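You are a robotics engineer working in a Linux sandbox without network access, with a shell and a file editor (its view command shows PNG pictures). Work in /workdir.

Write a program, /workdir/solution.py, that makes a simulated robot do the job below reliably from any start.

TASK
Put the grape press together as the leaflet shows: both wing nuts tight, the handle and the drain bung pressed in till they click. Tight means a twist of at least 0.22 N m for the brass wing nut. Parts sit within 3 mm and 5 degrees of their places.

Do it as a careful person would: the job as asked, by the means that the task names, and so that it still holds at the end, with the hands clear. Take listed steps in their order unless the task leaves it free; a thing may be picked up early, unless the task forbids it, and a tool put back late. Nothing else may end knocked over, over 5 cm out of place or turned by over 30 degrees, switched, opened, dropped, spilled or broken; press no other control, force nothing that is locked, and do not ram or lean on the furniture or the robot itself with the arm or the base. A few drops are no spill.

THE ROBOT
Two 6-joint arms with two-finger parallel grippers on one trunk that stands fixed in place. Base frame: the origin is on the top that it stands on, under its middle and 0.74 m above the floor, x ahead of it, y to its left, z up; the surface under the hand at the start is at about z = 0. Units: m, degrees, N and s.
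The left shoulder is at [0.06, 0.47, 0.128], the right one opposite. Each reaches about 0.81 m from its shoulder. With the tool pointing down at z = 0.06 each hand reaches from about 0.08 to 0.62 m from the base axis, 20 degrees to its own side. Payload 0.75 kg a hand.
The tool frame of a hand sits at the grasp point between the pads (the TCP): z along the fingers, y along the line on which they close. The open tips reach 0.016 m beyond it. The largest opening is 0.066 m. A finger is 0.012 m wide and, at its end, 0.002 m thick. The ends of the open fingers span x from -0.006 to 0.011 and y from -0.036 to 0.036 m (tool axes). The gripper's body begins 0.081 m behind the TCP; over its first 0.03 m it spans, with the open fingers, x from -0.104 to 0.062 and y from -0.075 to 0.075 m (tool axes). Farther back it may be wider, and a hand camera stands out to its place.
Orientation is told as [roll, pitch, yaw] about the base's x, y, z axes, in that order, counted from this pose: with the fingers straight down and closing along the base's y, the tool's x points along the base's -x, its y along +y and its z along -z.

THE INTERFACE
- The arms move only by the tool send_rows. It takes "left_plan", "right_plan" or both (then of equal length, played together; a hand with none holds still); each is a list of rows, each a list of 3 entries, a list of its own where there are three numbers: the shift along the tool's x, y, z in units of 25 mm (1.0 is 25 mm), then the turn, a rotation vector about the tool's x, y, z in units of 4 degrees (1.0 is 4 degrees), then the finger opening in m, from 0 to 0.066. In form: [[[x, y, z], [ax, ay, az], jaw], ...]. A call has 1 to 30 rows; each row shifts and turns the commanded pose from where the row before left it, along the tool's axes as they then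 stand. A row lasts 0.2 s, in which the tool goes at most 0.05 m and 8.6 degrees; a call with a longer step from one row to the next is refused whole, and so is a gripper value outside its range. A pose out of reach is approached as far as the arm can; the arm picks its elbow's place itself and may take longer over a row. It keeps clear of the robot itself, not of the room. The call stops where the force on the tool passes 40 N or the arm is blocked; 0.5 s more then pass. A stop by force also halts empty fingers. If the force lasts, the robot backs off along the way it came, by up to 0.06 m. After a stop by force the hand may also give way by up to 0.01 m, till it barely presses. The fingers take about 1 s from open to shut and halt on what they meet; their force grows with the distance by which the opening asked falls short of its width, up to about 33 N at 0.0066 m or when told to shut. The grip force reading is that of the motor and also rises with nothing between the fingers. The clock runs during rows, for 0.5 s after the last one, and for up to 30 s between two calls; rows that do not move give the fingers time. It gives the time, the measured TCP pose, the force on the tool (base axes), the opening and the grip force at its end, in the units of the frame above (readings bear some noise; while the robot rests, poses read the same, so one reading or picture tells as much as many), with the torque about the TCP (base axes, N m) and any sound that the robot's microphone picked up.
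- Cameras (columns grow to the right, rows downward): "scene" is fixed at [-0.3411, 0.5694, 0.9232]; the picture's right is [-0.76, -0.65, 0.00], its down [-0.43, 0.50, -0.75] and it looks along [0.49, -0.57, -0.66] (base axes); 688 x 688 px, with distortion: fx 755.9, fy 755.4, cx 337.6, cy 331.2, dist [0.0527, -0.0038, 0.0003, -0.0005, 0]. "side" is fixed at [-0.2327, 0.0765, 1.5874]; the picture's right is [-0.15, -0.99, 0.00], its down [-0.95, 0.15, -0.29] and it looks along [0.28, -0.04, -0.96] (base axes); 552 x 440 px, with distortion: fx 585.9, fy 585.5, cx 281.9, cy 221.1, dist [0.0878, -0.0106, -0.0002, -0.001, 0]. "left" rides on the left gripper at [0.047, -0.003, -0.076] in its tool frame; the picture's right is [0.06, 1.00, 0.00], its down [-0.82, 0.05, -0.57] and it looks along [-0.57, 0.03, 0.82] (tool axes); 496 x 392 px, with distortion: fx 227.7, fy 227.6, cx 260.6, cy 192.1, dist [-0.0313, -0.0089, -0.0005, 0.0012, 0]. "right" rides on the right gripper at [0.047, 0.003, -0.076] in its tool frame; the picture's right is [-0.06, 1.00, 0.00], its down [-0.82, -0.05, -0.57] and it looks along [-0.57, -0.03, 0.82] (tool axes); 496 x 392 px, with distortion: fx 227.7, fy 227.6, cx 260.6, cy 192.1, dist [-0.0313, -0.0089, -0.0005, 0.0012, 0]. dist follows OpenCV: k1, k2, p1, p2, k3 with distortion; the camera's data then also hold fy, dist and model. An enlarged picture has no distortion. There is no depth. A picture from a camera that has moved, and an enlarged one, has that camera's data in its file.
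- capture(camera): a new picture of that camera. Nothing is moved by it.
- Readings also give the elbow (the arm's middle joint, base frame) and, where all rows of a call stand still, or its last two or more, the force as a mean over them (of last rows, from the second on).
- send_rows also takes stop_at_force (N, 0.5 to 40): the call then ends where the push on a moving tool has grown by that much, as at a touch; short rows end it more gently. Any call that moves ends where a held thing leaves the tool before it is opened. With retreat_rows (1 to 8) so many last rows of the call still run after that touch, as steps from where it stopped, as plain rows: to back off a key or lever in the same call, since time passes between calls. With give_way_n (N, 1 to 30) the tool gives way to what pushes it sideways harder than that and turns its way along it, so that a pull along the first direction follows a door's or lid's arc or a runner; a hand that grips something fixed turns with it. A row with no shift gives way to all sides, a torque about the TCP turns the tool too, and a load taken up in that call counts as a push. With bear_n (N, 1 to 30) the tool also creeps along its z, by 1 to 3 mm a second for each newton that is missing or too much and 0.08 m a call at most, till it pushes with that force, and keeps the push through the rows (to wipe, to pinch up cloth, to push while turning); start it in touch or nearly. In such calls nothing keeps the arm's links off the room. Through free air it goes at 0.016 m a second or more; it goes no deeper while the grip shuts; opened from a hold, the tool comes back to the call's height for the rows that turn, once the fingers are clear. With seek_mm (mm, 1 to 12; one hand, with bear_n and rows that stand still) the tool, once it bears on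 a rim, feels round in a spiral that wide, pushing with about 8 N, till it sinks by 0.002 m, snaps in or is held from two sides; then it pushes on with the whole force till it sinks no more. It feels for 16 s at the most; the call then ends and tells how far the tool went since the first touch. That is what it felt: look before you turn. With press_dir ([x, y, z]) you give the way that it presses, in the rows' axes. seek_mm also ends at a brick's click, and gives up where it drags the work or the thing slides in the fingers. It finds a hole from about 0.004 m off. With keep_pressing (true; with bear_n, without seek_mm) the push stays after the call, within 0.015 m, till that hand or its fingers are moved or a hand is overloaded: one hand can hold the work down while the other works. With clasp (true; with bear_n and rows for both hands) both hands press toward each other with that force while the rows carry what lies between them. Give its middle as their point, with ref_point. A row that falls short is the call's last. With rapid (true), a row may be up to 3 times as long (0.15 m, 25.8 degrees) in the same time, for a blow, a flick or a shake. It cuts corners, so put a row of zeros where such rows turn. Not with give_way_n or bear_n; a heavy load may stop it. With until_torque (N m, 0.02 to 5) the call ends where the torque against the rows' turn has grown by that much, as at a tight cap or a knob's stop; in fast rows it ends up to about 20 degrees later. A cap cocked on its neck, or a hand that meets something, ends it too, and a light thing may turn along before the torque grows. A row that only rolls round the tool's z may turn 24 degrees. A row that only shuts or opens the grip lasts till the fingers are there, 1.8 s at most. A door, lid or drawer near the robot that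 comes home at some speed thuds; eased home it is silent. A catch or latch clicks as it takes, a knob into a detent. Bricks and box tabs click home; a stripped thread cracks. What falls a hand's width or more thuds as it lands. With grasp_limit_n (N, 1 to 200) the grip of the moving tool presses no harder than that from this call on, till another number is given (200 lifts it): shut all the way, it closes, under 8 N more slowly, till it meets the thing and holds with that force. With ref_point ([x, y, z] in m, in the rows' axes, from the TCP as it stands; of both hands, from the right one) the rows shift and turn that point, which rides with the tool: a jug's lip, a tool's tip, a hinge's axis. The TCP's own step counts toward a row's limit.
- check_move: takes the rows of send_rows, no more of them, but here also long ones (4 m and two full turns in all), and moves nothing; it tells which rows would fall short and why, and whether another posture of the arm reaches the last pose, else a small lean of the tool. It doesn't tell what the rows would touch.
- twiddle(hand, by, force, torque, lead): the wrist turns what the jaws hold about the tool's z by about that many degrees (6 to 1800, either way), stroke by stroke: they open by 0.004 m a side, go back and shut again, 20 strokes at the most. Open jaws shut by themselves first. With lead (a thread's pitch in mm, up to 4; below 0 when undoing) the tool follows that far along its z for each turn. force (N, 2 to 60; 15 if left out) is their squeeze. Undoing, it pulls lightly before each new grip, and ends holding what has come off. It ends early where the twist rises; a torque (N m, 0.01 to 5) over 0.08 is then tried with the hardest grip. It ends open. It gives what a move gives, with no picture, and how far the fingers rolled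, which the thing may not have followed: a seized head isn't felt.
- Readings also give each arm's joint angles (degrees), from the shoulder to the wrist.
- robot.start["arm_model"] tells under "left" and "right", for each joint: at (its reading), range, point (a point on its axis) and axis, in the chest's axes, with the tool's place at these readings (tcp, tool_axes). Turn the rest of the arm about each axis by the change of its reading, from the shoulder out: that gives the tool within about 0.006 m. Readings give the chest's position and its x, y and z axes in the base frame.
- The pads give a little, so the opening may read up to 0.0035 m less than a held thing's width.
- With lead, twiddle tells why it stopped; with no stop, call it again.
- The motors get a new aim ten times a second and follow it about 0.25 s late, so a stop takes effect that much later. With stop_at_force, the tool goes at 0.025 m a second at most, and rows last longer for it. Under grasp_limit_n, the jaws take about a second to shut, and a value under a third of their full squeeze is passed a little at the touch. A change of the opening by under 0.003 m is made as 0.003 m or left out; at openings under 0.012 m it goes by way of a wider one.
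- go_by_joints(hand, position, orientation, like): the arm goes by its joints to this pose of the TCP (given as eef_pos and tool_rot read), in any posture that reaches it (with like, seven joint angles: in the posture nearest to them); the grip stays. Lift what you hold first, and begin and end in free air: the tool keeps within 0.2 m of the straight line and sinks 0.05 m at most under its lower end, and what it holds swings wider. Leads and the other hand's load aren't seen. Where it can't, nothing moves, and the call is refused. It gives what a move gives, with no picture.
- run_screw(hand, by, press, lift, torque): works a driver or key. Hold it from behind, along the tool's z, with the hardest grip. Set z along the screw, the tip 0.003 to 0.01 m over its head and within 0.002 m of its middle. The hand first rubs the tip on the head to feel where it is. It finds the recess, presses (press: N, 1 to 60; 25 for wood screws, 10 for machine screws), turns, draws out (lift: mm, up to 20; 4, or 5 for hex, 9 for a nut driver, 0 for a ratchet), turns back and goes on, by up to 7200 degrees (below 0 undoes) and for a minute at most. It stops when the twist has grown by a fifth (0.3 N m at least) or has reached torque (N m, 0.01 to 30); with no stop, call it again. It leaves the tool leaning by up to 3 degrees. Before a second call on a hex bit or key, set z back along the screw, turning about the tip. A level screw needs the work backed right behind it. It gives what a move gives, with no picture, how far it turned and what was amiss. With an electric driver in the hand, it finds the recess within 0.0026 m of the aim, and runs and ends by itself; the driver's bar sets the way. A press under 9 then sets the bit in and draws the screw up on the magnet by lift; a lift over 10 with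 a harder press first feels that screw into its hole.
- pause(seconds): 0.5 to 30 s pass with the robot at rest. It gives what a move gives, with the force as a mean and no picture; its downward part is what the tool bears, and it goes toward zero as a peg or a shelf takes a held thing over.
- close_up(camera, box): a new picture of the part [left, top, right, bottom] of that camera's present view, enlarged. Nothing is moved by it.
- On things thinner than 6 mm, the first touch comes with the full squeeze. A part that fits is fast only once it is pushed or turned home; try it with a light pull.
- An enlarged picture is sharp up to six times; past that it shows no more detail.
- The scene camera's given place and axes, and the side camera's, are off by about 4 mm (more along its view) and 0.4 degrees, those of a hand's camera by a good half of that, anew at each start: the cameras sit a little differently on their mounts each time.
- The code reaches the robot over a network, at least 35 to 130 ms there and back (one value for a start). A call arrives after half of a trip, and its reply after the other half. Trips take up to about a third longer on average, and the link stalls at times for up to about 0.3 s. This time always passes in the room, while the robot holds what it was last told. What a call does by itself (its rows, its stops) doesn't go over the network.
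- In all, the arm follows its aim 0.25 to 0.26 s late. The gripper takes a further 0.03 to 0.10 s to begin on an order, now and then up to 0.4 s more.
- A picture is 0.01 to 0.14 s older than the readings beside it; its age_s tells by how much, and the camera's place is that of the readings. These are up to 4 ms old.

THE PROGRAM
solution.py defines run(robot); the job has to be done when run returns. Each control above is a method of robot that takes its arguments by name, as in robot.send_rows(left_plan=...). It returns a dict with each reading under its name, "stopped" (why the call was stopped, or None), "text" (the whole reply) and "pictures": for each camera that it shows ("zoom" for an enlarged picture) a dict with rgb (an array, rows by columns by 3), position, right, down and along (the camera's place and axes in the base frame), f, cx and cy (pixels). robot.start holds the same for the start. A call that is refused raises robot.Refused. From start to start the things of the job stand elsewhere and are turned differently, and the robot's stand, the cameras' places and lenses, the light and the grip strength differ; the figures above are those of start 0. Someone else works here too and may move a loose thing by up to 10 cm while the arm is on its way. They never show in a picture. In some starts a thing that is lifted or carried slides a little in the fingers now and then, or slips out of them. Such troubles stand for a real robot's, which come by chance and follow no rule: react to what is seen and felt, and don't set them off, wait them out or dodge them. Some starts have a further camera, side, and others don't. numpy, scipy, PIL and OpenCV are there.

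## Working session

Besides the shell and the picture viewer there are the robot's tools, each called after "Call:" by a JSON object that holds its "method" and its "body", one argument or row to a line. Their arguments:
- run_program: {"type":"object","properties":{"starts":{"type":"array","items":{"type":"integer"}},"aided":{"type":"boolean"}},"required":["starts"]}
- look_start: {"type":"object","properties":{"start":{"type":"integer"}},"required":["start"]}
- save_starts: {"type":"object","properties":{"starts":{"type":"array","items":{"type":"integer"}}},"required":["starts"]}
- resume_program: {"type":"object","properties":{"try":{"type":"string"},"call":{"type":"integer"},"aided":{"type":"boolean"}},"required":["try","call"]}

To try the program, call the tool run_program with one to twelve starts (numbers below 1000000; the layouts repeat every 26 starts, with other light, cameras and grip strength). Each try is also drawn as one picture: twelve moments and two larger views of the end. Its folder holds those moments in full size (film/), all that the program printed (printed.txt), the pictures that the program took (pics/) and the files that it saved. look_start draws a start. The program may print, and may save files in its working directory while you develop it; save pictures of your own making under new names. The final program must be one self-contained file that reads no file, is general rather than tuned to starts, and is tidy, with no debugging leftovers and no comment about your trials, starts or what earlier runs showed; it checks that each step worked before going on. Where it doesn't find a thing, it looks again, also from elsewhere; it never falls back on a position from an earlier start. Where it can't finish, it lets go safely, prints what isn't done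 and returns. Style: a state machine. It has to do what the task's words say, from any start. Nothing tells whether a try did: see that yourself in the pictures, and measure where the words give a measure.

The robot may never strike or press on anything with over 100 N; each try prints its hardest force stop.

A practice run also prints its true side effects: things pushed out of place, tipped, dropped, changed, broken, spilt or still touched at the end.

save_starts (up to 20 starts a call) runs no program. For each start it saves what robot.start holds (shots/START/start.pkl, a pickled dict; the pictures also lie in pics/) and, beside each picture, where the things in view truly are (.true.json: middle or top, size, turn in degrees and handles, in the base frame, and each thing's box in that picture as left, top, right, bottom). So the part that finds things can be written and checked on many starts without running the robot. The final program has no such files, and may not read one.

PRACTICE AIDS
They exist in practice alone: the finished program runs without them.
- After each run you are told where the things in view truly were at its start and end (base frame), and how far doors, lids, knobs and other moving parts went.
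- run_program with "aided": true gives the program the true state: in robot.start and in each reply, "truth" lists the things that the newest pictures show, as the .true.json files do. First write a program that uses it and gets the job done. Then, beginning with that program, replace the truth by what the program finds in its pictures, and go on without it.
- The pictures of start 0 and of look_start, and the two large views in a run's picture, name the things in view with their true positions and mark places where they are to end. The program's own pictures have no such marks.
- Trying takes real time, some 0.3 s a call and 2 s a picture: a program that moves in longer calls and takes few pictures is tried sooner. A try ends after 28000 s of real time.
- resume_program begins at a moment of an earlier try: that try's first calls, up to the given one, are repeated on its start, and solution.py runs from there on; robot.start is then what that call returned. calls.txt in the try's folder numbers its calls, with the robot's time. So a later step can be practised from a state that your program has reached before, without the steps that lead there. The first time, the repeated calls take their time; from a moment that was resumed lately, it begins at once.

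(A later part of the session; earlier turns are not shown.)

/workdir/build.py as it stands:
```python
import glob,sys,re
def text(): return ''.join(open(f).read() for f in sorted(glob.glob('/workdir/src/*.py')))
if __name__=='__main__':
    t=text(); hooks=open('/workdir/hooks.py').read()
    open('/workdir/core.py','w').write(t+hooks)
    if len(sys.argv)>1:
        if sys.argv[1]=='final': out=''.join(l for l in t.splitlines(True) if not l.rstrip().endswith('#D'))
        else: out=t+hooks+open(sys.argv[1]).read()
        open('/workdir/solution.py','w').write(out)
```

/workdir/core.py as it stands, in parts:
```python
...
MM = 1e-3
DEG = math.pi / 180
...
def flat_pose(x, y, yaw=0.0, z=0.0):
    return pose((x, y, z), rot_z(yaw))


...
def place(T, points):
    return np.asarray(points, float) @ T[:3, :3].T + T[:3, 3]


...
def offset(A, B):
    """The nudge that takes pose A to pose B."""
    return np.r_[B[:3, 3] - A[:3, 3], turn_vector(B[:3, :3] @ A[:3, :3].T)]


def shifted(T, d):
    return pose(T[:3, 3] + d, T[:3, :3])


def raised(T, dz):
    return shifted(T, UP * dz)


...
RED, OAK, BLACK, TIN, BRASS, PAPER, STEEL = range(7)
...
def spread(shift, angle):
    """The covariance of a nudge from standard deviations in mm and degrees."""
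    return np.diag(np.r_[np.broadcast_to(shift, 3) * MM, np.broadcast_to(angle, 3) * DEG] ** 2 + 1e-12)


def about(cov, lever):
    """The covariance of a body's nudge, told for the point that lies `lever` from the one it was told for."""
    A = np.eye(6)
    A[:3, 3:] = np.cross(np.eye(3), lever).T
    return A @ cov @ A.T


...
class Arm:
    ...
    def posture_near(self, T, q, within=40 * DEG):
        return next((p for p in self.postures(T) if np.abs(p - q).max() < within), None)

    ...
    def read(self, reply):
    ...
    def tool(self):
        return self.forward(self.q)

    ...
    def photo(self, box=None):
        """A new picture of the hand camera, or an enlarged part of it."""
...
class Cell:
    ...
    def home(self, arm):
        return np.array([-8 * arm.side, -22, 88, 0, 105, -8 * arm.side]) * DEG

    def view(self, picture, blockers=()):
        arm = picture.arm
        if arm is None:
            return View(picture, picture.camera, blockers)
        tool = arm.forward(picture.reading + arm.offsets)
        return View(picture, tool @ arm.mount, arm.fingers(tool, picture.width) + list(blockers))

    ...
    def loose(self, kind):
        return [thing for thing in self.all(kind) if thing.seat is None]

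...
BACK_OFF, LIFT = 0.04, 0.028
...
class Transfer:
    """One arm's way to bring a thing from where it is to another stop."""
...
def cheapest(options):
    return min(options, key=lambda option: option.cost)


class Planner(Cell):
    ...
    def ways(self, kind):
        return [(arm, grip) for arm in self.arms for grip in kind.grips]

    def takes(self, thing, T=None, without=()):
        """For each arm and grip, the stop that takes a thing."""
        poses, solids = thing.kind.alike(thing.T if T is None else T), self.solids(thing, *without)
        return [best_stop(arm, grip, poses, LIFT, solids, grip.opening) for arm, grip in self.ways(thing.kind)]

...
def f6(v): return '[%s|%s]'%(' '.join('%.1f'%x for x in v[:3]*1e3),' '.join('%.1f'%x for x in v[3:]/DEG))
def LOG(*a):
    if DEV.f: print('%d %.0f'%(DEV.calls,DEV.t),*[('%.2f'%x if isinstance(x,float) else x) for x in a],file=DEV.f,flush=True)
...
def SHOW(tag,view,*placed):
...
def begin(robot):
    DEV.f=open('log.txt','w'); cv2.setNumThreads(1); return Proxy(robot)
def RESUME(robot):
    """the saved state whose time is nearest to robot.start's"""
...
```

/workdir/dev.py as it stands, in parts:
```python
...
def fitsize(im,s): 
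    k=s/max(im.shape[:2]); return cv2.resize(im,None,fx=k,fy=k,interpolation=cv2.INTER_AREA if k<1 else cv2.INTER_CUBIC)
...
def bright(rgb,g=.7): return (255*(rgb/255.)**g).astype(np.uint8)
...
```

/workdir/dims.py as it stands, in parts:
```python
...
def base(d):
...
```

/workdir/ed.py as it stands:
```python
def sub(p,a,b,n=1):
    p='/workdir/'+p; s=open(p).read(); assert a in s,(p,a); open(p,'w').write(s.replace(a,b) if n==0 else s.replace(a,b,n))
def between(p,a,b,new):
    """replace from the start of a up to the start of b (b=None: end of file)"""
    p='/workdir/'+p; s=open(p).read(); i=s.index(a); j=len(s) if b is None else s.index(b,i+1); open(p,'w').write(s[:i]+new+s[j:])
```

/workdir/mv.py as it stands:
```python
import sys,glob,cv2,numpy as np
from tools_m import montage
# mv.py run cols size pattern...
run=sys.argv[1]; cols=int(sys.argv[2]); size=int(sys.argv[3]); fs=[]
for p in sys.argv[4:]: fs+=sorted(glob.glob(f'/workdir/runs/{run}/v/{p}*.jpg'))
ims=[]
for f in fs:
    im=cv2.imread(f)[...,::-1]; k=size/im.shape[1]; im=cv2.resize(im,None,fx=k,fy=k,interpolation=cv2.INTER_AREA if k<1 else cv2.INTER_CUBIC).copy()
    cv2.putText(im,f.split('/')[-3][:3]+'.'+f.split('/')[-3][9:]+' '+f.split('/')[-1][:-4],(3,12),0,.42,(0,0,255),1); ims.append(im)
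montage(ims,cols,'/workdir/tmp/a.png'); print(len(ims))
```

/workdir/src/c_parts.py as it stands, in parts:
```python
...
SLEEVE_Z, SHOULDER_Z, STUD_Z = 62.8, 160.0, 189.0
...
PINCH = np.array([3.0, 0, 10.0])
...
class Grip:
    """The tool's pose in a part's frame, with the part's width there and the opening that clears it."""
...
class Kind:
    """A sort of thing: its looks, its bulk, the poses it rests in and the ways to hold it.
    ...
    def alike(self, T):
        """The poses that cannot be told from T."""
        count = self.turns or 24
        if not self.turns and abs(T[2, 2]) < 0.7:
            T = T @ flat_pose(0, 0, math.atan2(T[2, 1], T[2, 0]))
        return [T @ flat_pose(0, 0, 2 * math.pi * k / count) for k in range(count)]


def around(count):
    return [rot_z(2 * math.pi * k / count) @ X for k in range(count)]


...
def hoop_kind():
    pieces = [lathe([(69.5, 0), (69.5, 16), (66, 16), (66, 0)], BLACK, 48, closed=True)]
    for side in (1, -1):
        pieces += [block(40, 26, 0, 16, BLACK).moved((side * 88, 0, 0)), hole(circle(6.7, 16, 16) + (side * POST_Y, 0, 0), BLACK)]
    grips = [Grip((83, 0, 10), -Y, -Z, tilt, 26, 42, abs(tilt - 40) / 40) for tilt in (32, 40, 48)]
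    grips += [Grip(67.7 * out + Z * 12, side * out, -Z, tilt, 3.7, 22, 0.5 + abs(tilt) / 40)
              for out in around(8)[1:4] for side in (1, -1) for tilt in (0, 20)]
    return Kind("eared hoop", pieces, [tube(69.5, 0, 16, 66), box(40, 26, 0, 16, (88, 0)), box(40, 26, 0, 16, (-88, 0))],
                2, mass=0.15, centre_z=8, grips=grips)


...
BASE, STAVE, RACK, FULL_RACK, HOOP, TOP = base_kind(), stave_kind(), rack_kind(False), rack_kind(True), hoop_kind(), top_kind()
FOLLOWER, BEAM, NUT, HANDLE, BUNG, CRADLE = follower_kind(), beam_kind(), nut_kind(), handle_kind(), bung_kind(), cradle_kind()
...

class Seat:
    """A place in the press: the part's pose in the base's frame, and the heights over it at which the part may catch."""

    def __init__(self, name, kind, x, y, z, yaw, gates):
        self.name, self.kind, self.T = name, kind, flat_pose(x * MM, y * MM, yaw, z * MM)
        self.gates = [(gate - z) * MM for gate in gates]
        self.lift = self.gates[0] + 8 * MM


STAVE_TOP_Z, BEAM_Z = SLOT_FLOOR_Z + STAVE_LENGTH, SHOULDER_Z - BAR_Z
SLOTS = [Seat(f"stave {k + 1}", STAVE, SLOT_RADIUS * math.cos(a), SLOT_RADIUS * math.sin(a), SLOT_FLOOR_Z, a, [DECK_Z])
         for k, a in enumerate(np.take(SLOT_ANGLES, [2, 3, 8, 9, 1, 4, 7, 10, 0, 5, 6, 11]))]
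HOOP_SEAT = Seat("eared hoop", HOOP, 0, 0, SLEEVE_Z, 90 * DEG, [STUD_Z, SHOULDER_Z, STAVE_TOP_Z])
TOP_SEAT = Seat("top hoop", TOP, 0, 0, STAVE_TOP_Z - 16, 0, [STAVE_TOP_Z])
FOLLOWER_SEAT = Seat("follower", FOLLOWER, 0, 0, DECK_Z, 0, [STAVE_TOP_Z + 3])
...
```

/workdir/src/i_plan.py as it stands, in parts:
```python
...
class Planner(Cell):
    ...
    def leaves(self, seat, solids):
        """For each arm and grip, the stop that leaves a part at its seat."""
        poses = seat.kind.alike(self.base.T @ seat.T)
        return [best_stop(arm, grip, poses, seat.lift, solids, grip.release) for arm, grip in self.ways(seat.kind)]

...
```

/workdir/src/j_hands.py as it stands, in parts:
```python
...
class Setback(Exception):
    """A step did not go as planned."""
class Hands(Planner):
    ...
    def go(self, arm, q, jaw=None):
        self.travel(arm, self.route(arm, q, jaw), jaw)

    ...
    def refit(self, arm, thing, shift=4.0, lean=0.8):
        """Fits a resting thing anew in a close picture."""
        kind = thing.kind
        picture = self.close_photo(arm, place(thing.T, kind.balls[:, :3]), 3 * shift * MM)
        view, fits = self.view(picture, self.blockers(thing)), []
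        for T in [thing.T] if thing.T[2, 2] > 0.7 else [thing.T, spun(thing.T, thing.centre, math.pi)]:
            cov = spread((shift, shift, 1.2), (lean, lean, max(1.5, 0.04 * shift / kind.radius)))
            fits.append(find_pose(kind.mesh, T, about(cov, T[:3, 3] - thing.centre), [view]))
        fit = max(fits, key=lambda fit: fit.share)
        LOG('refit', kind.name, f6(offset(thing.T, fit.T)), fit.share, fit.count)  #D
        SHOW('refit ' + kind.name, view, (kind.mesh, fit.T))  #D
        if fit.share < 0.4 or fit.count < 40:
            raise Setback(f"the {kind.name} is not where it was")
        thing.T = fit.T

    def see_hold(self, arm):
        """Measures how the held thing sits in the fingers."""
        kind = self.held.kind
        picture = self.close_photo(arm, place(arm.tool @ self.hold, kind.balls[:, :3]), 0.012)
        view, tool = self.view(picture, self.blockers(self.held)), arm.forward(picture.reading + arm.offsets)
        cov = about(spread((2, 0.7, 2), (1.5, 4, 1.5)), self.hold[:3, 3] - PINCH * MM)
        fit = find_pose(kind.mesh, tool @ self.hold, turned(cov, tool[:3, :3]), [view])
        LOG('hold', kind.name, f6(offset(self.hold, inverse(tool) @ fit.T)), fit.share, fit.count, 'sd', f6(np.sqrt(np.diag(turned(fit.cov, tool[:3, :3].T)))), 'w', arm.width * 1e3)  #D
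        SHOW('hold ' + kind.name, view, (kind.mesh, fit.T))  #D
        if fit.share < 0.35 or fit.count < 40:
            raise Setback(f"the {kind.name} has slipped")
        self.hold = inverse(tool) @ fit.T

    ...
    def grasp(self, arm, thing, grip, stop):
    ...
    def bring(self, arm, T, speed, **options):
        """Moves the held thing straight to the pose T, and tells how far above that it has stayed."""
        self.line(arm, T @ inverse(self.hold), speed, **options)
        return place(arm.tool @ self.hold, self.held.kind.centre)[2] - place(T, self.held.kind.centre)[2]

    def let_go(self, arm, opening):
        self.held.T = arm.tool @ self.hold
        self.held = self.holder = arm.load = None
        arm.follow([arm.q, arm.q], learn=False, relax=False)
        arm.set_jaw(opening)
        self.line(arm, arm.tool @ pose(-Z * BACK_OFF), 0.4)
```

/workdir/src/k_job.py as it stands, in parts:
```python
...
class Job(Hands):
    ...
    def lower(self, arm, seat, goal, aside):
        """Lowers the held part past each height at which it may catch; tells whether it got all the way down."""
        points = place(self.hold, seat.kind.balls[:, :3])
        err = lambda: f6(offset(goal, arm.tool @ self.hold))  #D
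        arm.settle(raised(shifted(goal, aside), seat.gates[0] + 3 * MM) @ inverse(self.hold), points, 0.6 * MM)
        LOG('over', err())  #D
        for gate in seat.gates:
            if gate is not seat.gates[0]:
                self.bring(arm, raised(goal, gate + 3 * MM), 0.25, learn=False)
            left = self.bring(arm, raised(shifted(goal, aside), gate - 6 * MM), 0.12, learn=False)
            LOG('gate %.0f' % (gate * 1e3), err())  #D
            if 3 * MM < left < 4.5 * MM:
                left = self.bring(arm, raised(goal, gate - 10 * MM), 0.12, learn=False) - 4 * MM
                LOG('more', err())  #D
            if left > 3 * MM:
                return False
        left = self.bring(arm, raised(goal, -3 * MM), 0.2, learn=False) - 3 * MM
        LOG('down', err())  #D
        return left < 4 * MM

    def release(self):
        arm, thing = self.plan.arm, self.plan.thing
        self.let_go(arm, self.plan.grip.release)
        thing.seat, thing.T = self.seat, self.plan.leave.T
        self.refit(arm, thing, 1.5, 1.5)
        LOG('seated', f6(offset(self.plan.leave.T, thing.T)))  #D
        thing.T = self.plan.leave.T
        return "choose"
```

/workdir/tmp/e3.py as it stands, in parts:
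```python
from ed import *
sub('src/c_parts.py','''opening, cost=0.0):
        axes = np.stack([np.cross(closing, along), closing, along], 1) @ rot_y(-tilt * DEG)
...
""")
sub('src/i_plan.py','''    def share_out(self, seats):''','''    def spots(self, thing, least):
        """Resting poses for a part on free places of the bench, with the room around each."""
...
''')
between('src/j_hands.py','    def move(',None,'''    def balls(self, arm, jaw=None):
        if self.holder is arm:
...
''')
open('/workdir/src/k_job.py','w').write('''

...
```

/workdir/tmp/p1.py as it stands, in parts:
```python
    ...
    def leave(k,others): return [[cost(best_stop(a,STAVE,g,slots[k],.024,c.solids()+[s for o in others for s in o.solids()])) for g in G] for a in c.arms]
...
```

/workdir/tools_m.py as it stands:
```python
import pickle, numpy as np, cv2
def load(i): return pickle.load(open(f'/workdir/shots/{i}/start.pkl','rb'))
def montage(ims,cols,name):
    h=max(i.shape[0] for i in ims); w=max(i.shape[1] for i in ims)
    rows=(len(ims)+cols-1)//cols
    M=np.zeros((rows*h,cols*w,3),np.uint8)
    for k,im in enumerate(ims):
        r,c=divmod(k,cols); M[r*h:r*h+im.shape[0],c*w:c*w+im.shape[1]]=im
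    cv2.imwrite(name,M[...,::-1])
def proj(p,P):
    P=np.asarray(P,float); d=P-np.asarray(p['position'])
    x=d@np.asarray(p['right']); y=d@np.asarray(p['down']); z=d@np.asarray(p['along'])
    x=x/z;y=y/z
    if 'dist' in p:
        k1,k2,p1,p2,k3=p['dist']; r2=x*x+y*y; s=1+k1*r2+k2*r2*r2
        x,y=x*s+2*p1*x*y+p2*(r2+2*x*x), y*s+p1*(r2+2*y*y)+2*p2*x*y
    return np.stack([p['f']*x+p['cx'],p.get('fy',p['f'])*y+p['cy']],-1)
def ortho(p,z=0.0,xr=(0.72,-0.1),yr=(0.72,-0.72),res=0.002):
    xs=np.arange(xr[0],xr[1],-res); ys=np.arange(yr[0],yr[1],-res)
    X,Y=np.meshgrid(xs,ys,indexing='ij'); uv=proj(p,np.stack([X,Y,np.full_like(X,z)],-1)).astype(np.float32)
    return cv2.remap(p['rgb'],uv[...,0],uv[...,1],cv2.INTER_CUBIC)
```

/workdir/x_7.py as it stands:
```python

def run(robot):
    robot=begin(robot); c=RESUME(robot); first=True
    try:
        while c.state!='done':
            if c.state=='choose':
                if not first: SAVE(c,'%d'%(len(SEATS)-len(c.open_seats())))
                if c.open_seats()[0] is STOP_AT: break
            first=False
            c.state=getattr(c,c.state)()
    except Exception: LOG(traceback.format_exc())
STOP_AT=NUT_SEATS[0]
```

View /workdir/runs/019_start4/film.png

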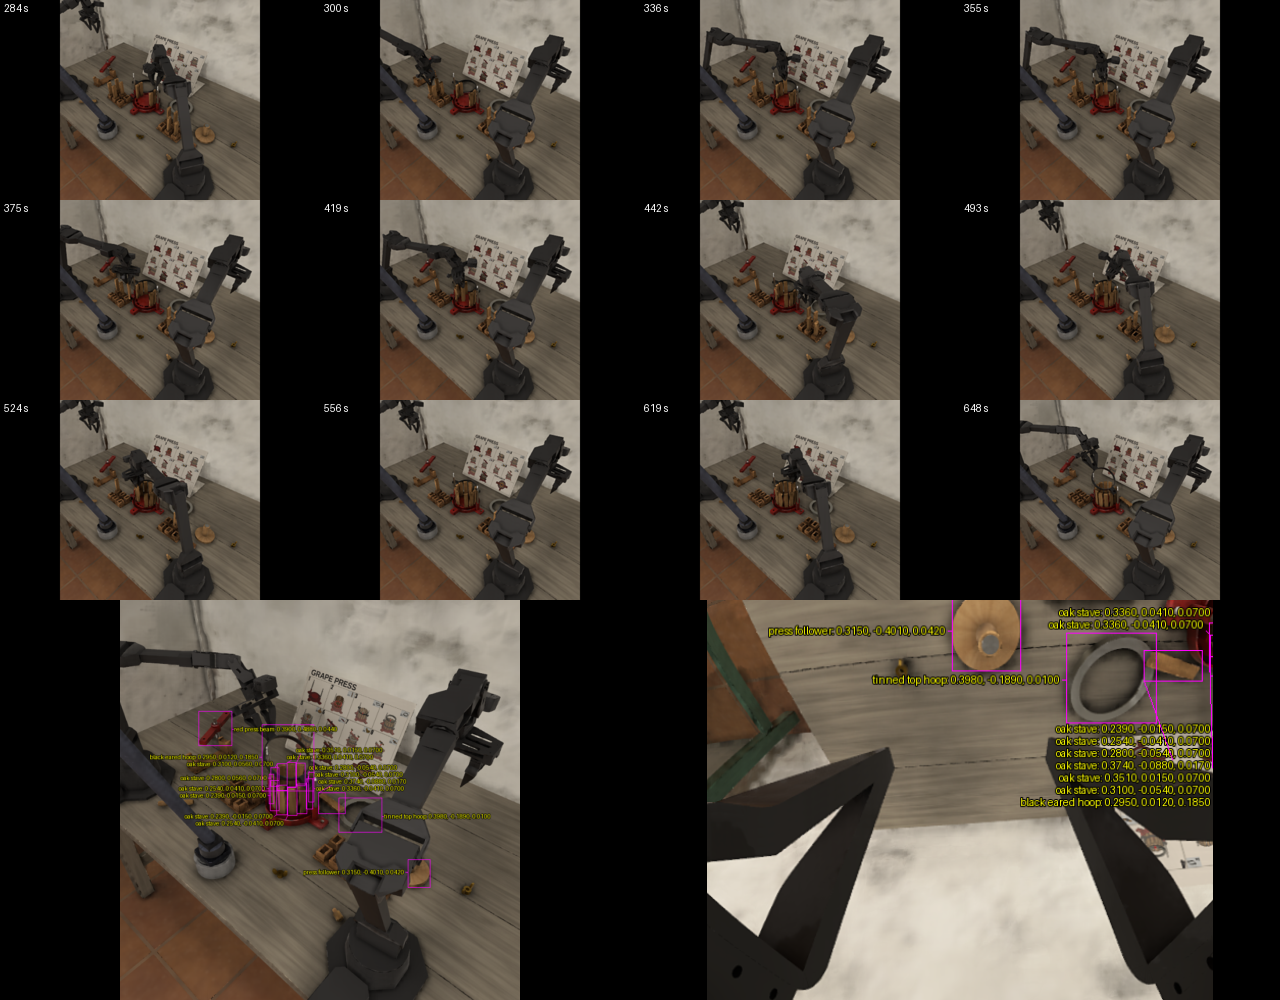

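```bash
cd /workdir && ls runs/019_start4/film runs/016_start4/film; cat > tmp/v1.py <<'EOF'
from dev import *
ims=[cv2.imread(f)[...,::-1] for f in sorted(glob.glob('/workdir/runs/019_start4/v/*.jpg'))]
ims=[fitsize(i,496) for i in ims]
for f in sorted(glob.glob('/workdir/runs/019_start4/film/*'))[-3:]+sorted(glob.glob('/workdir/runs/016_start4/film/*'))[-1:]:
    im=cv2.imread(f)[...,::-1]; h=im.shape[0]; ims.append(fitsize(bright(im[int(.2*h):int(.7*h),int(.2*h):int(.7*h)]),496))
montage(ims,3,'/workdir/tmp/a.png')
EOF
./py tmp/v1.py; diff <(cut -d' ' -f1,2,4 runs/019_start4/calls.txt) <(cut -d' ' -f1,2,4 runs/016_start4/calls.txt) | head -20
```

```text
runs/016_start4/film:
00_0s.png
01_26s.png
02_48s.png
03_88s.png
04_121s.png
05_162s.png
06_214s.png
07_268s.png
08_333s.png
09_412s.png
10_517s.png
11_625s.png

runs/019_start4/film:
00_284s.png
01_300s.png
02_336s.png
03_355s.png
04_375s.png
05_419s.png
06_442s.png
07_493s.png
08_524s.png
09_556s.png
10_619s.png
11_648s.png
222c222
< 222 410.7 send_rows
---
> 222 410.6 send_rows
229,364c229,355
< 229 421.1 send_rows
< 230 421.2 capture
< 231 422.6 send_rows
< 232 424.0 send_rows
< 233 425.4 send_rows
< 234 427.3 send_rows
< 235 429.3 send_rows
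< 236 430.5 send_rows
< 237 431.4 send_rows
< 238 433.4 send_rows
< 239 433.5 close_up
< 240 439.0 send_rows
< 241 442.2 send_rows
< 242 442.2 close_up
< 243 443.7 send_rows
```

View /workdir/tmp/a.png

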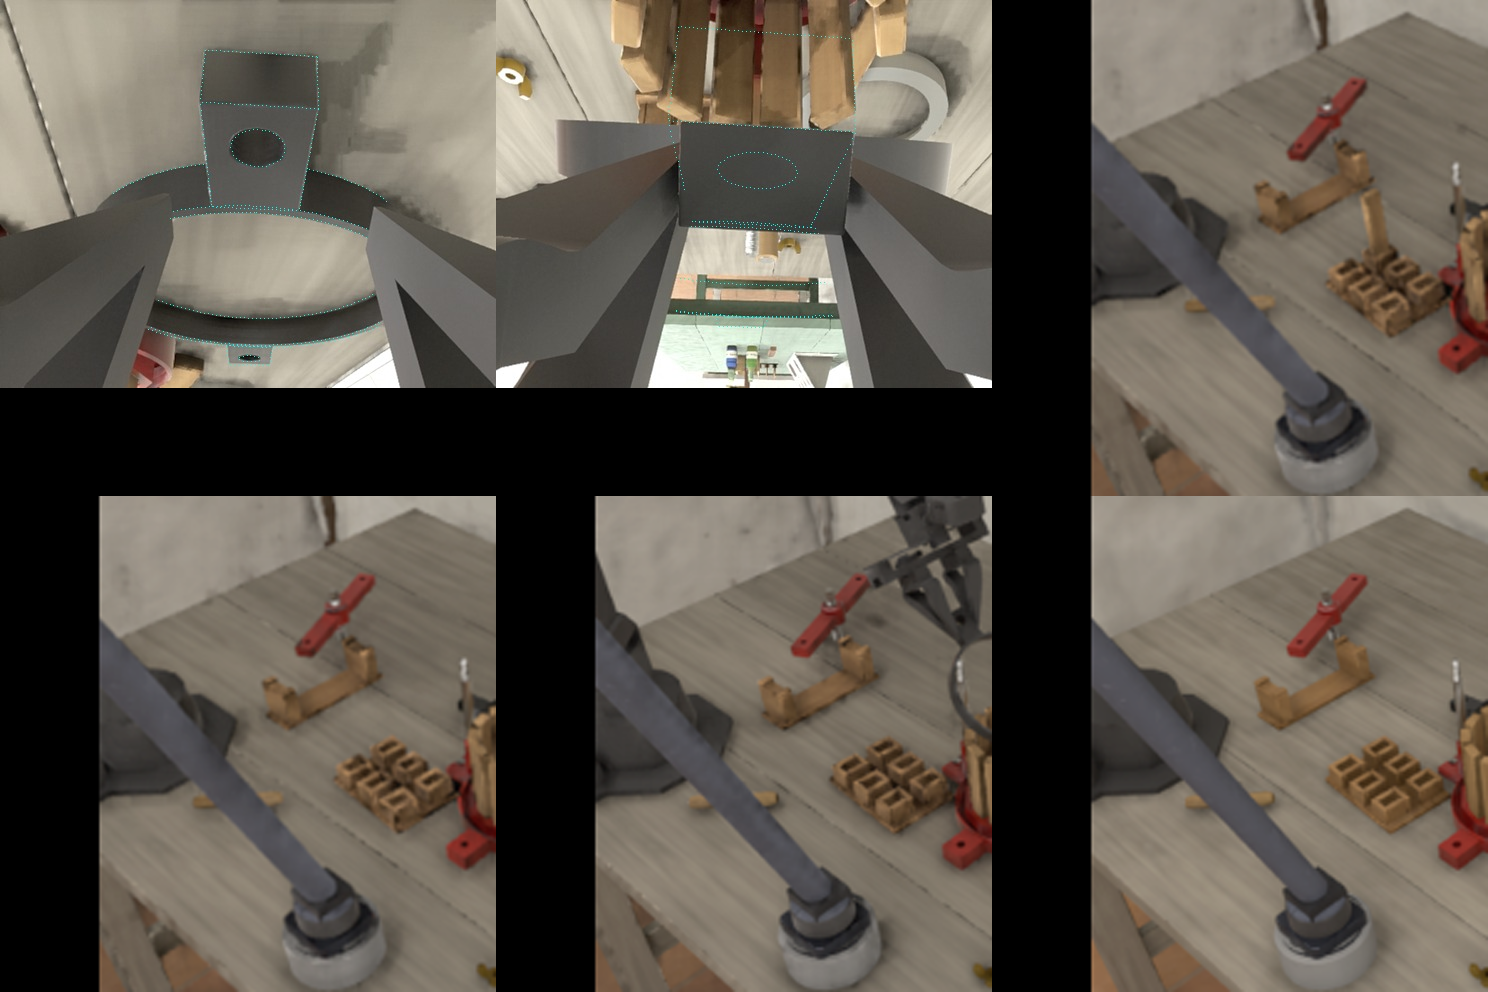

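```bash
cd /workdir
python3 - <<'EOF'
from ed import *
between('src/c_parts.py',"    grips = [Grip((83, 0, 10)","    return Kind(\"eared hoop\"","""    grips = [Grip((87, 0, 12), closing, -Z, tilt, 42, 56, abs(tilt - 10) / 40) for closing in (X, -X) for tilt in (0, 15, 30)]
    grips += [Grip(67.7 * out + Z * 12, side * out, -Z, tilt, 3.7, 22, 0.5 + abs(tilt) / 40)
              for out in around(8)[1:4] for side in (1, -1) for tilt in (0, 20)]
""")
sub('src/j_hands.py',"""        cov = about(spread((2, 0.7, 2), (1.5, 4, 1.5)), self.hold[:3, 3] - PINCH * MM)
""","""        droop = np.r_[0, 0, 0, np.cross(place(self.hold, kind.centre) - PINCH * MM, tool[2, :3])] * 4 * DEG / 0.07
        cov = about(spread((2, 0.7, 2), (1.5, 4, 1.5)) + np.outer(droop, droop), self.hold[:3, 3] - PINCH * MM)
""")
EOF
cat > x_8.py <<'EOF'

def run(robot):
    robot=begin(robot); c=RESUME(robot)
    for kind,gis in ((HOOP,[0,1,3,4]),(HOOP,[10,12]),(HOOP,[11,13]),(TOP,[0,3]),(FOLLOWER,[2]),(BEAM,[2]),(NUT,[0]),(HANDLE,None),(BUNG,None)):
      try:
        th=c.loose(kind)[0]; ways=c.ways(kind)
        opts=[Transfer(a,th,g,s,s) for (a,g),s in zip(ways,c.takes(th)) if gis is None or kind.grips.index(g) in gis]
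        p=cheapest(opts); LOG('==',kind.name,p.arm.hand,kind.grips.index(p.grip),p.cost)
        if p.cost>20: continue
        arm=p.arm; c.grasp(arm,th,p.grip,p.take); T0=th.T
        LOG('sag',f6(offset(raised(T0,LIFT),arm.tool@c.hold)))
        try:
            c.see_hold(arm); q=arm.q
            c.go(arm,arm.posture_near(raised(arm.tool,.12),q,60*DEG)); c.see_hold(arm)
            arm.read(robot.pause(seconds=20)); c.see_hold(arm)
            c.go(arm,q); c.see_hold(arm)
        except Setback as e: LOG(e)
        c.bring(arm,raised(T0,5*MM),.3); LOG('left',c.bring(arm,raised(T0,-4*MM),.12,learn=False)*1e3)
        c.let_go(arm,p.grip.opening); th.T=T0; c.refit(arm,th)
      except Exception: LOG(traceback.format_exc())
EOF
python3 build.py x_8.py; ls runs/016_start*/s/*_0.pkl
```

```text
runs/016_start2/s/0068_0.pkl
runs/016_start4/s/0067_0.pkl
runs/016_start6/s/0068_0.pkl
runs/016_start9/s/0069_0.pkl
runs/016_start9/s/0084_0.pkl
```

Call:
{"method": "resume_program", "body": {
  "try": "016_start4",
  "call": 67
}}

```text
start 4: the program ran to its end; ended at 410 s after 108 calls; force stops 0; side effects: none; picture: runs/020_start4/film.png
truly, at the start (base frame, m): oak stave middle [0.191, 0.203, 0.066], turned -94.0 degrees; oak stave middle [0.243, 0.199, 0.066], turned -94.0 degrees; oak stave middle [0.187, 0.157, 0.066], turned -94.0 degrees; oak stave middle [0.239, 0.153, 0.066], turned -94.0 degrees; oak stave middle [0.184, 0.111, 0.066], turned -94.0 degrees; oak stave middle [0.236, 0.107, 0.066], turned -94.0 degrees; oak stave middle [0.206, -0.203, 0.066], turned -92.0 degrees; oak stave middle [0.258, -0.205, 0.066], turned -92.0 degrees; oak stave middle [0.205, -0.249, 0.066], turned -92.0 degrees; oak stave middle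 [0.257, -0.251, 0.066], turned -92.0 degrees; oak stave middle [0.203, -0.295, 0.066], turned -92.0 degrees; oak stave middle [0.255, -0.297, 0.066], turned -92.0 degrees; black eared hoop middle [0.411, 0.115, 0.008], turned -82.0 degrees; tinned top hoop middle [0.398, -0.189, 0.01], turned -97.0 degrees; press follower middle [0.315, -0.401, 0.042], turned -87.0 degrees; red press beam middle [0.39, 0.488, 0.044], turned -154.0 degrees
truly, at the end (base frame, m): oak stave middle [0.191, 0.203, 0.066], turned -94.0 degrees; oak stave middle [0.243, 0.199, 0.066], turned -94.0 degrees; oak stave middle [0.187, 0.157, 0.066], turned -94.0 degrees; oak stave middle [0.239, 0.153, 0.066], turned -94.0 degrees; oak stave middle [0.184, 0.111, 0.066], turned -94.0 degrees; oak stave middle [0.236, 0.107, 0.066], turned -94.0 degrees; oak stave middle [0.206, -0.203, 0.066], turned -92.0 degrees; oak stave middle [0.258, -0.205, 0.066], turned -92.0 degrees; oak stave middle [0.205, -0.249, 0.066], turned -92.0 degrees; oak stave middle [0.257, -0.251, 0.066], turned -92.0 degrees; oak stave middle [0.203, -0.295, 0.066], turned -92.0 degrees; oak stave middle [0.255, -0.297, 0.066], turned -92.0 degrees; black eared hoop middle [0.412, 0.113, 0.008], turned -82.0 degrees; tinned top hoop middle [0.398, -0.188, 0.01], turned -99.0 degrees; press follower middle [0.301, -0.454, 0.042], turned -87.0 degrees; red press beam middle [0.39, 0.487, 0.044], turned -154.0 degrees
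```

```bash
cd /workdir && grep -v '^  ' runs/020_start4/log.txt | cut -c1-170; ./py mv.py 020_start4 6 300 '*refit' '*hold'
```

```text
0 0 resume (0.030000000000002247, '/workdir/runs/016_start4/s/0067_0.pkl')
67 0 == eared hoop left 1 0.12
69 149 refit eared hoop [0.2 -0.1 0.2|-0.1 0.2 -0.1] 0.54 700
71 153 at [0.1 0.4 -0.7|-0.0 0.1 -0.3] q [-43.51  19.62 106.18  16.26  46.04 -62.69]
72 155 shut [-0.4 0.4 -0.4|0.1 0.2 -0.1] 42.00 32.90
73 157 sag [-1.0 0.1 0.5|0.1 0.0 -0.2]
74 157 hold eared hoop [-1.0 0.1 -1.3|0.6 -0.5 -0.1] 0.62 484 sd [0.2 0.1 0.2|0.1 0.2 0.1] w 42.00
76 159 hold eared hoop [-0.0 -0.1 0.1|-0.0 -0.1 0.0] 0.58 481 sd [0.2 0.1 0.2|0.1 0.2 0.1] w 42.00
78 180 hold eared hoop [-0.0 0.0 0.1|-0.1 -0.0 -0.0] 0.57 485 sd [0.2 0.1 0.2|0.1 0.2 0.1] w 42.00
80 182 hold eared hoop [0.0 0.0 -0.1|0.0 0.0 0.0] 0.63 483 sd [0.2 0.1 0.2|0.1 0.2 0.1] w 42.00
82 186 left 5.23
86 190 refit eared hoop [1.1 -1.6 -0.1|-0.0 -0.1 -0.0] 0.51 700
86 190 == eared hoop left 12 0.63
88 195 refit eared hoop [-1.0 -0.6 -0.2|-0.1 0.0 -0.0] 0.38 600
88 195 Traceback (most recent call last):
<run_path>.Setback: the eared hoop is not where it was

88 195 == eared hoop left 11 1.00
90 202 refit eared hoop [-0.5 -0.6 0.1|0.2 0.1 -0.1] 0.39 607
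90 202 Traceback (most recent call last):
<run_path>.Setback: the eared hoop is not where it was

90 202 == top hoop right 0 0.25
93 210 refit top hoop [-3.1 -2.2 -0.2|-0.0 0.1 1.2] 0.59 656
95 214 at [0.0 0.3 -0.8|0.1 0.0 0.2] q [ 34.49  32.94  80.84   0.18  66.27 124.62]
96 215 shut [0.6 -0.3 -0.9|-0.1 -0.2 0.4] 13.40 32.60
97 217 sag [0.7 -1.3 0.0|-0.2 -0.2 0.4]
98 217 hold top hoop [3.4 0.5 -0.3|0.3 0.2 1.0] 0.49 465 sd [0.0 0.1 0.1|0.1 0.2 0.5] w 13.40
100 220 hold top hoop [0.0 -0.0 0.1|0.0 0.1 -0.1] 0.49 471 sd [0.0 0.1 0.1|0.1 0.2 0.5] w 13.40
102 240 hold top hoop [0.6 -0.2 -1.7|1.4 0.8 0.3] 0.53 419 sd [0.0 0.1 0.1|0.1 0.2 0.5] w 13.40
104 243 hold top hoop [-0.3 0.2 1.7|-1.4 -0.7 -0.0] 0.49 466 sd [0.0 0.1 0.1|0.1 0.2 0.5] w 13.40
106 247 left 3.36
110 251 refit top hoop [-0.3 0.4 -0.2|-0.0 0.1 -0.4] 0.57 660
110 251 == follower right 2 0.05
112 256 refit follower [-3.9 4.9 0.0|0.2 -0.2 -0.5] 0.04 508
112 256 Traceback (most recent call last):
<run_path>.Setback: the follower is not where it was

112 256 == beam left 2 0.00
115 262 refit beam [1.2 0.7 -0.5|-0.1 -0.8 0.0] 0.75 620
117 265 at [0.8 0.7 -0.4|-0.0 0.0 0.0] q [  1.02  -0.86 126.14   5.98  45.11 -29.82]
120 270 shut [-0.2 0.3 -0.2|-0.1 0.1 0.1] 33.50 33.20
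121 272 sag [-0.7 -0.3 -1.8|-0.1 0.2 -0.3]
122 272 hold beam [-0.9 0.3 -0.6|-0.1 0.2 0.0] 0.78 700 sd [0.2 0.1 0.1|0.2 0.1 0.0] w 33.50
124 274 hold beam [0.0 -0.0 0.1|0.0 0.1 -0.0] 0.76 700 sd [0.2 0.2 0.1|0.2 0.1 0.0] w 33.50
126 295 hold beam [-0.0 -0.0 0.0|0.0 -0.0 0.0] 0.76 700 sd [0.2 0.2 0.1|0.2 0.1 0.0] w 33.50
128 297 hold beam [-0.0 -0.0 -0.1|0.0 -0.1 0.0] 0.77 700 sd [0.2 0.2 0.1|0.2 0.1 0.0] w 33.50
130 302 left 4.85
134 306 refit beam [0.2 -1.3 -0.1|0.5 -0.5 -0.4] 0.74 658
134 306 == wing nut right 0 0.00
137 314 refit wing nut [-2.1 3.9 2.6|0.3 0.2 0.0] 0.65 516
139 318 at [-0.1 -0.3 0.3|0.1 0.1 0.0] q [ 84.43   5.34 124.84   0.48  49.41  55.11]
140 320 shut [-0.1 -0.2 0.3|0.1 0.1 0.0] 39.50 32.70
141 322 sag [0.7 0.2 -0.5|-0.0 -0.0 0.1]
142 322 hold wing nut [0.6 0.6 0.1|-0.1 -0.0 -0.1] 0.72 501 sd [0.1 0.1 0.2|0.4 0.3 0.2] w 39.50
144 324 hold wing nut [-0.0 -0.0 -0.0|-0.0 -0.0 -0.0] 0.73 498 sd [0.1 0.1 0.2|0.4 0.3 0.2] w 39.50
146 345 hold wing nut [0.0 0.0 -0.0|0.0 0.0 -0.0] 0.73 509 sd [0.1 0.1 0.2|0.4 0.3 0.2] w 39.50
148 347 hold wing nut [-0.0 -0.0 0.0|0.0 0.0 0.0] 0.72 499 sd [0.1 0.1 0.2|0.4 0.3 0.2] w 39.50
150 351 left 3.68
154 356 refit wing nut [0.7 -0.3 0.3|0.2 0.0 0.0] 0.65 492
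154 356 == handle left 3 0.25
158 370 refit handle [0.4 2.3 -3.7|-0.8 -0.0 -1.5] 0.51 381
160 373 at [-0.1 0.4 -0.3|0.2 0.1 0.0] q [-75.87  -2.17 138.75  -9.83  56.09 154.27]
161 375 shut [0.3 -0.1 -0.2|0.1 0.0 0.1] 14.30 33.00
162 377 sag [0.9 -1.0 0.2|-0.1 -0.1 0.1]
163 377 hold handle [-3.2 0.6 -1.5|0.6 -0.2 -0.7] 0.54 290 sd [0.1 0.1 0.2|0.5 0.2 0.1] w 14.30
165 379 hold handle [0.2 -0.3 -0.1|0.6 0.5 0.3] 0.51 297 sd [0.1 0.1 0.2|0.5 0.2 0.1] w 14.30
167 400 hold handle [0.1 0.2 0.5|-0.8 0.5 0.1] 0.52 299 sd [0.1 0.1 0.2|0.5 0.2 0.1] w 14.20
169 402 hold handle [-0.0 0.1 0.1|0.1 0.1 -0.1] 0.55 297 sd [0.1 0.1 0.2|0.5 0.2 0.1] w 14.20
171 406 left 5.55
175 410 refit handle [2.1 -1.7 0.2|0.1 -0.2 -0.2] 0.51 405
175 410 == bung left 3 2000.00
33
```

View /workdir/tmp/a.png

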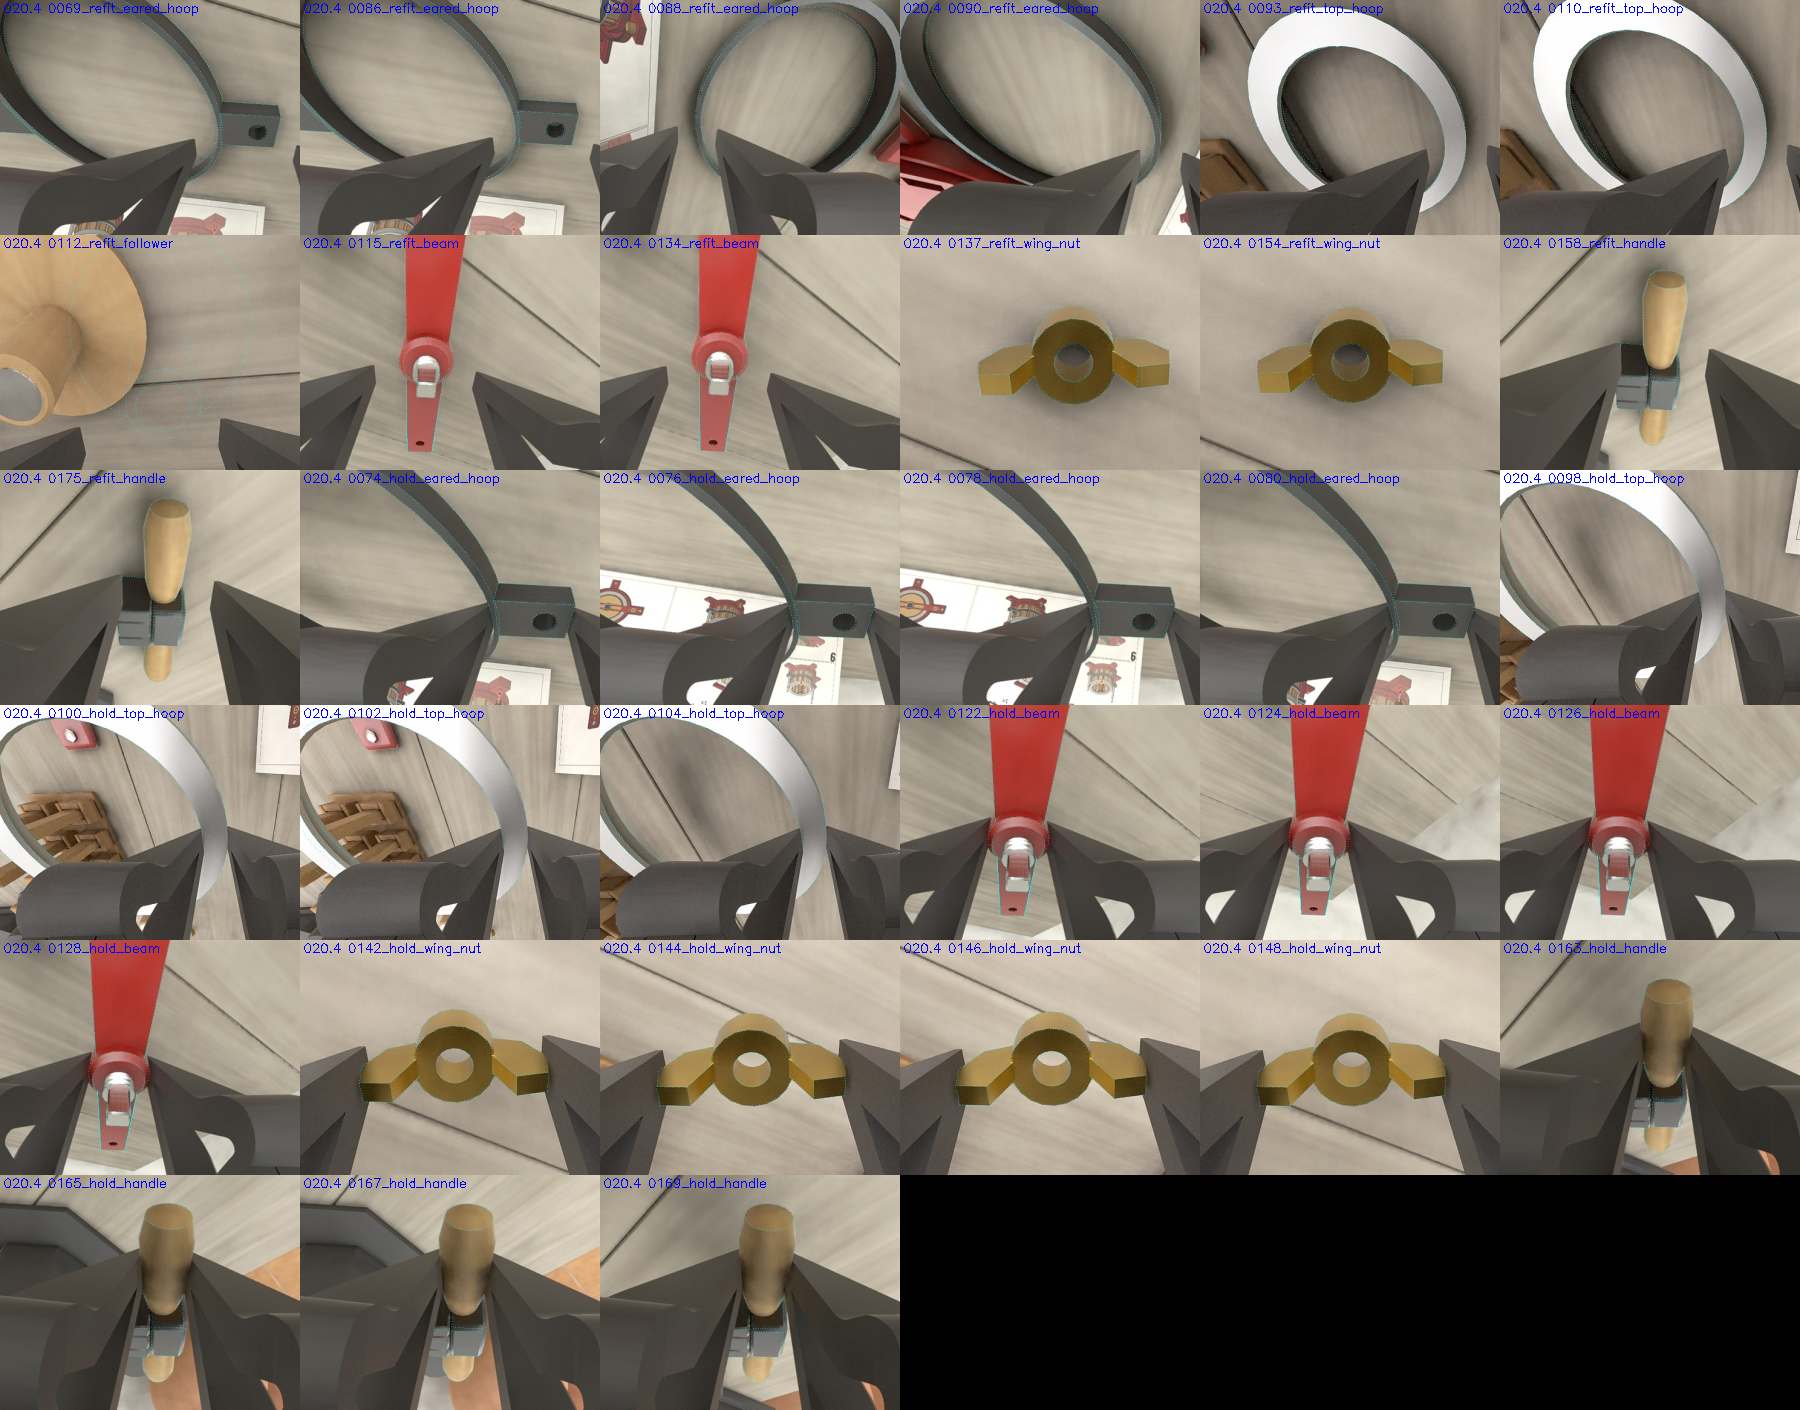

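```bash
cd /workdir
python3 - <<'EOF'
from ed import *
between('src/c_parts.py',"    grips = [Grip((87, 0, 12)","    return Kind(\"eared hoop\"","""    grips = [Grip((87, 0, 14), closing, -Z, tilt, 42, 56, abs(tilt - 5) / 40) for closing in (X, -X) for tilt in (0, 15, 30)]
""")
between('src/c_parts.py',"class Seat:","STAVE_TOP_Z, BEAM_Z",'''class Seat:
    """A place in the press: the part's pose in the base's frame, and the heights over it at which the part may catch.

    Where the fingers cannot follow a part all the way down, they let go at the height `free` and it slides home.
    """

    def __init__(self, name, kind, x, y, z, yaw, gates, free=None):
        self.name, self.kind, self.T = name, kind, flat_pose(x * MM, y * MM, yaw, z * MM)
        self.slide = 0.0 if free is None else (free - z) * MM
        self.gates = [(gate - z) * MM - self.slide for gate in gates]
        self.lift = self.gates[0] + 8 * MM


''')
sub('src/c_parts.py',"[STUD_Z, SHOULDER_Z, STAVE_TOP_Z])","[STUD_Z, SHOULDER_Z, STAVE_TOP_Z], STAVE_TOP_Z - 5)")
sub('src/c_parts.py',"STAVE_TOP_Z - 16, 0, [STAVE_TOP_Z])","STAVE_TOP_Z - 16, 0, [STAVE_TOP_Z], STAVE_TOP_Z - 8)")
sub('src/i_plan.py',"poses = seat.kind.alike(self.base.T @ seat.T)","poses = seat.kind.alike(raised(self.base.T @ seat.T, seat.slide))")
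between('src/k_job.py',"        for gate in seat.gates:","    def release","""        for gate in seat.gates:
            if gate is not seat.gates[0]:
                self.bring(arm, raised(goal, gate + 3 * MM), 0.25, learn=False)
                LOG('above %.0f' % (gate * 1e3), err())  #D
            left = self.bring(arm, raised(shifted(goal, aside), gate - 6 * MM), 0.12, learn=False)
            LOG('gate %.0f' % (gate * 1e3), err(), arm.force)  #D
            if 3 * MM < left < 4.5 * MM:
                left = self.bring(arm, raised(goal, gate - 10 * MM), 0.12, learn=False) - 4 * MM
                LOG('more', err())  #D
            if seat.kind is not STAVE: SHOW('gate', self.view(arm.photo()), (seat.kind.mesh, arm.tool @ self.hold))  #D
            if left > 3 * MM:
                return False
        if not seat.slide:
            left = self.bring(arm, raised(goal, -3 * MM), 0.2, learn=False) - 3 * MM
            LOG('down', err())  #D
        return left < 4 * MM

""")
sub('src/k_job.py',"thing.seat, thing.T = self.seat, self.plan.leave.T","seated = raised(self.plan.leave.T, -self.seat.slide)\n        thing.seat, thing.T = self.seat, seated")
sub('src/k_job.py',"""        LOG('seated', f6(offset(self.plan.leave.T, thing.T)))  #D
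        thing.T = self.plan.leave.T""","""        LOG('seated', f6(offset(seated, thing.T)))  #D
        thing.T = seated""")
sub('src/j_hands.py',"if fit.share < 0.4 or fit.count < 40:\n            raise Setback(f\"the {kind.name} is not","if fit.share < 0.3 or fit.count < 40:\n            raise Setback(f\"the {kind.name} is not")
EOF
python3 build.py x_7.py
```

```text
(no output)
```

Call:
{"method": "resume_program", "body": {
  "try": "016_start2",
  "call": 318
}}

```text
start 2: the program ran to its end; ended at 790 s after 159 calls; force stops 0; side effects: gp low is still touched; picture: runs/021_start2/film.png
truly, at the start (base frame, m): oak stave middle [0.171, 0.124, 0.066], turned -59.0 degrees; oak stave middle [0.216, 0.151, 0.066], turned -59.0 degrees; oak stave middle [0.194, 0.084, 0.066], turned -59.0 degrees; oak stave middle [0.239, 0.111, 0.066], turned -59.0 degrees; oak stave middle [0.218, 0.045, 0.066], turned -59.0 degrees; oak stave middle [0.263, 0.072, 0.066], turned -59.0 degrees; oak stave middle [0.221, -0.333, 0.066], turned -90.0 degrees; oak stave middle [0.273, -0.334, 0.066], turned -90.0 degrees; oak stave middle [0.221, -0.379, 0.066], turned -90.0 degrees; oak stave middle [0.273, -0.38, 0.066], turned -90.0 degrees; oak stave middle [0.221, -0.425, 0.066], turned -90.0 degrees; oak stave middle [0.273, -0.426, 0.066], turned -90.0 degrees; black eared hoop middle [0.397, 0.106, 0.008], turned -90.0 degrees; tinned top hoop middle [0.402, -0.251, 0.01], turned 6.0 degrees; press follower middle [0.396, -0.452, 0.042], turned 98.0 degrees; red press beam middle [0.529, 0.338, 0.044], turned -65.0 degrees
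truly, at the end (base frame, m): oak stave middle [0.31, -0.044, 0.07], turned -105.0 degrees; oak stave middle [0.254, -0.141, 0.07], turned -135.0 degrees; oak stave middle [0.28, -0.044, 0.07], turned -75.0 degrees; oak stave middle [0.28, -0.156, 0.07], turned -104.0 degrees; oak stave middle [0.254, -0.059, 0.07], turned -45.0 degrees; oak stave middle [0.239, -0.085, 0.07], turned -15.0 degrees; oak stave middle [0.31, -0.156, 0.07], turned -75.0 degrees; oak stave middle [0.351, -0.115, 0.07], turned -15.0 degrees; oak stave middle [0.336, -0.059, 0.07], turned -135.0 degrees; oak stave middle [0.239, -0.115, 0.07], turned 15.0 degrees; oak stave middle [0.336, -0.141, 0.07], turned -45.0 degrees; oak stave middle [0.351, -0.085, 0.07], turned 15.0 degrees; black eared hoop middle [0.296, -0.1, 0.198], turned -89.0 degrees; tinned top hoop middle [0.402, -0.251, 0.01], turned 6.0 degrees; press follower middle [0.396, -0.452, 0.042], turned 98.0 degrees; red press beam middle [0.529, 0.338, 0.044], turned -65.0 degrees
```

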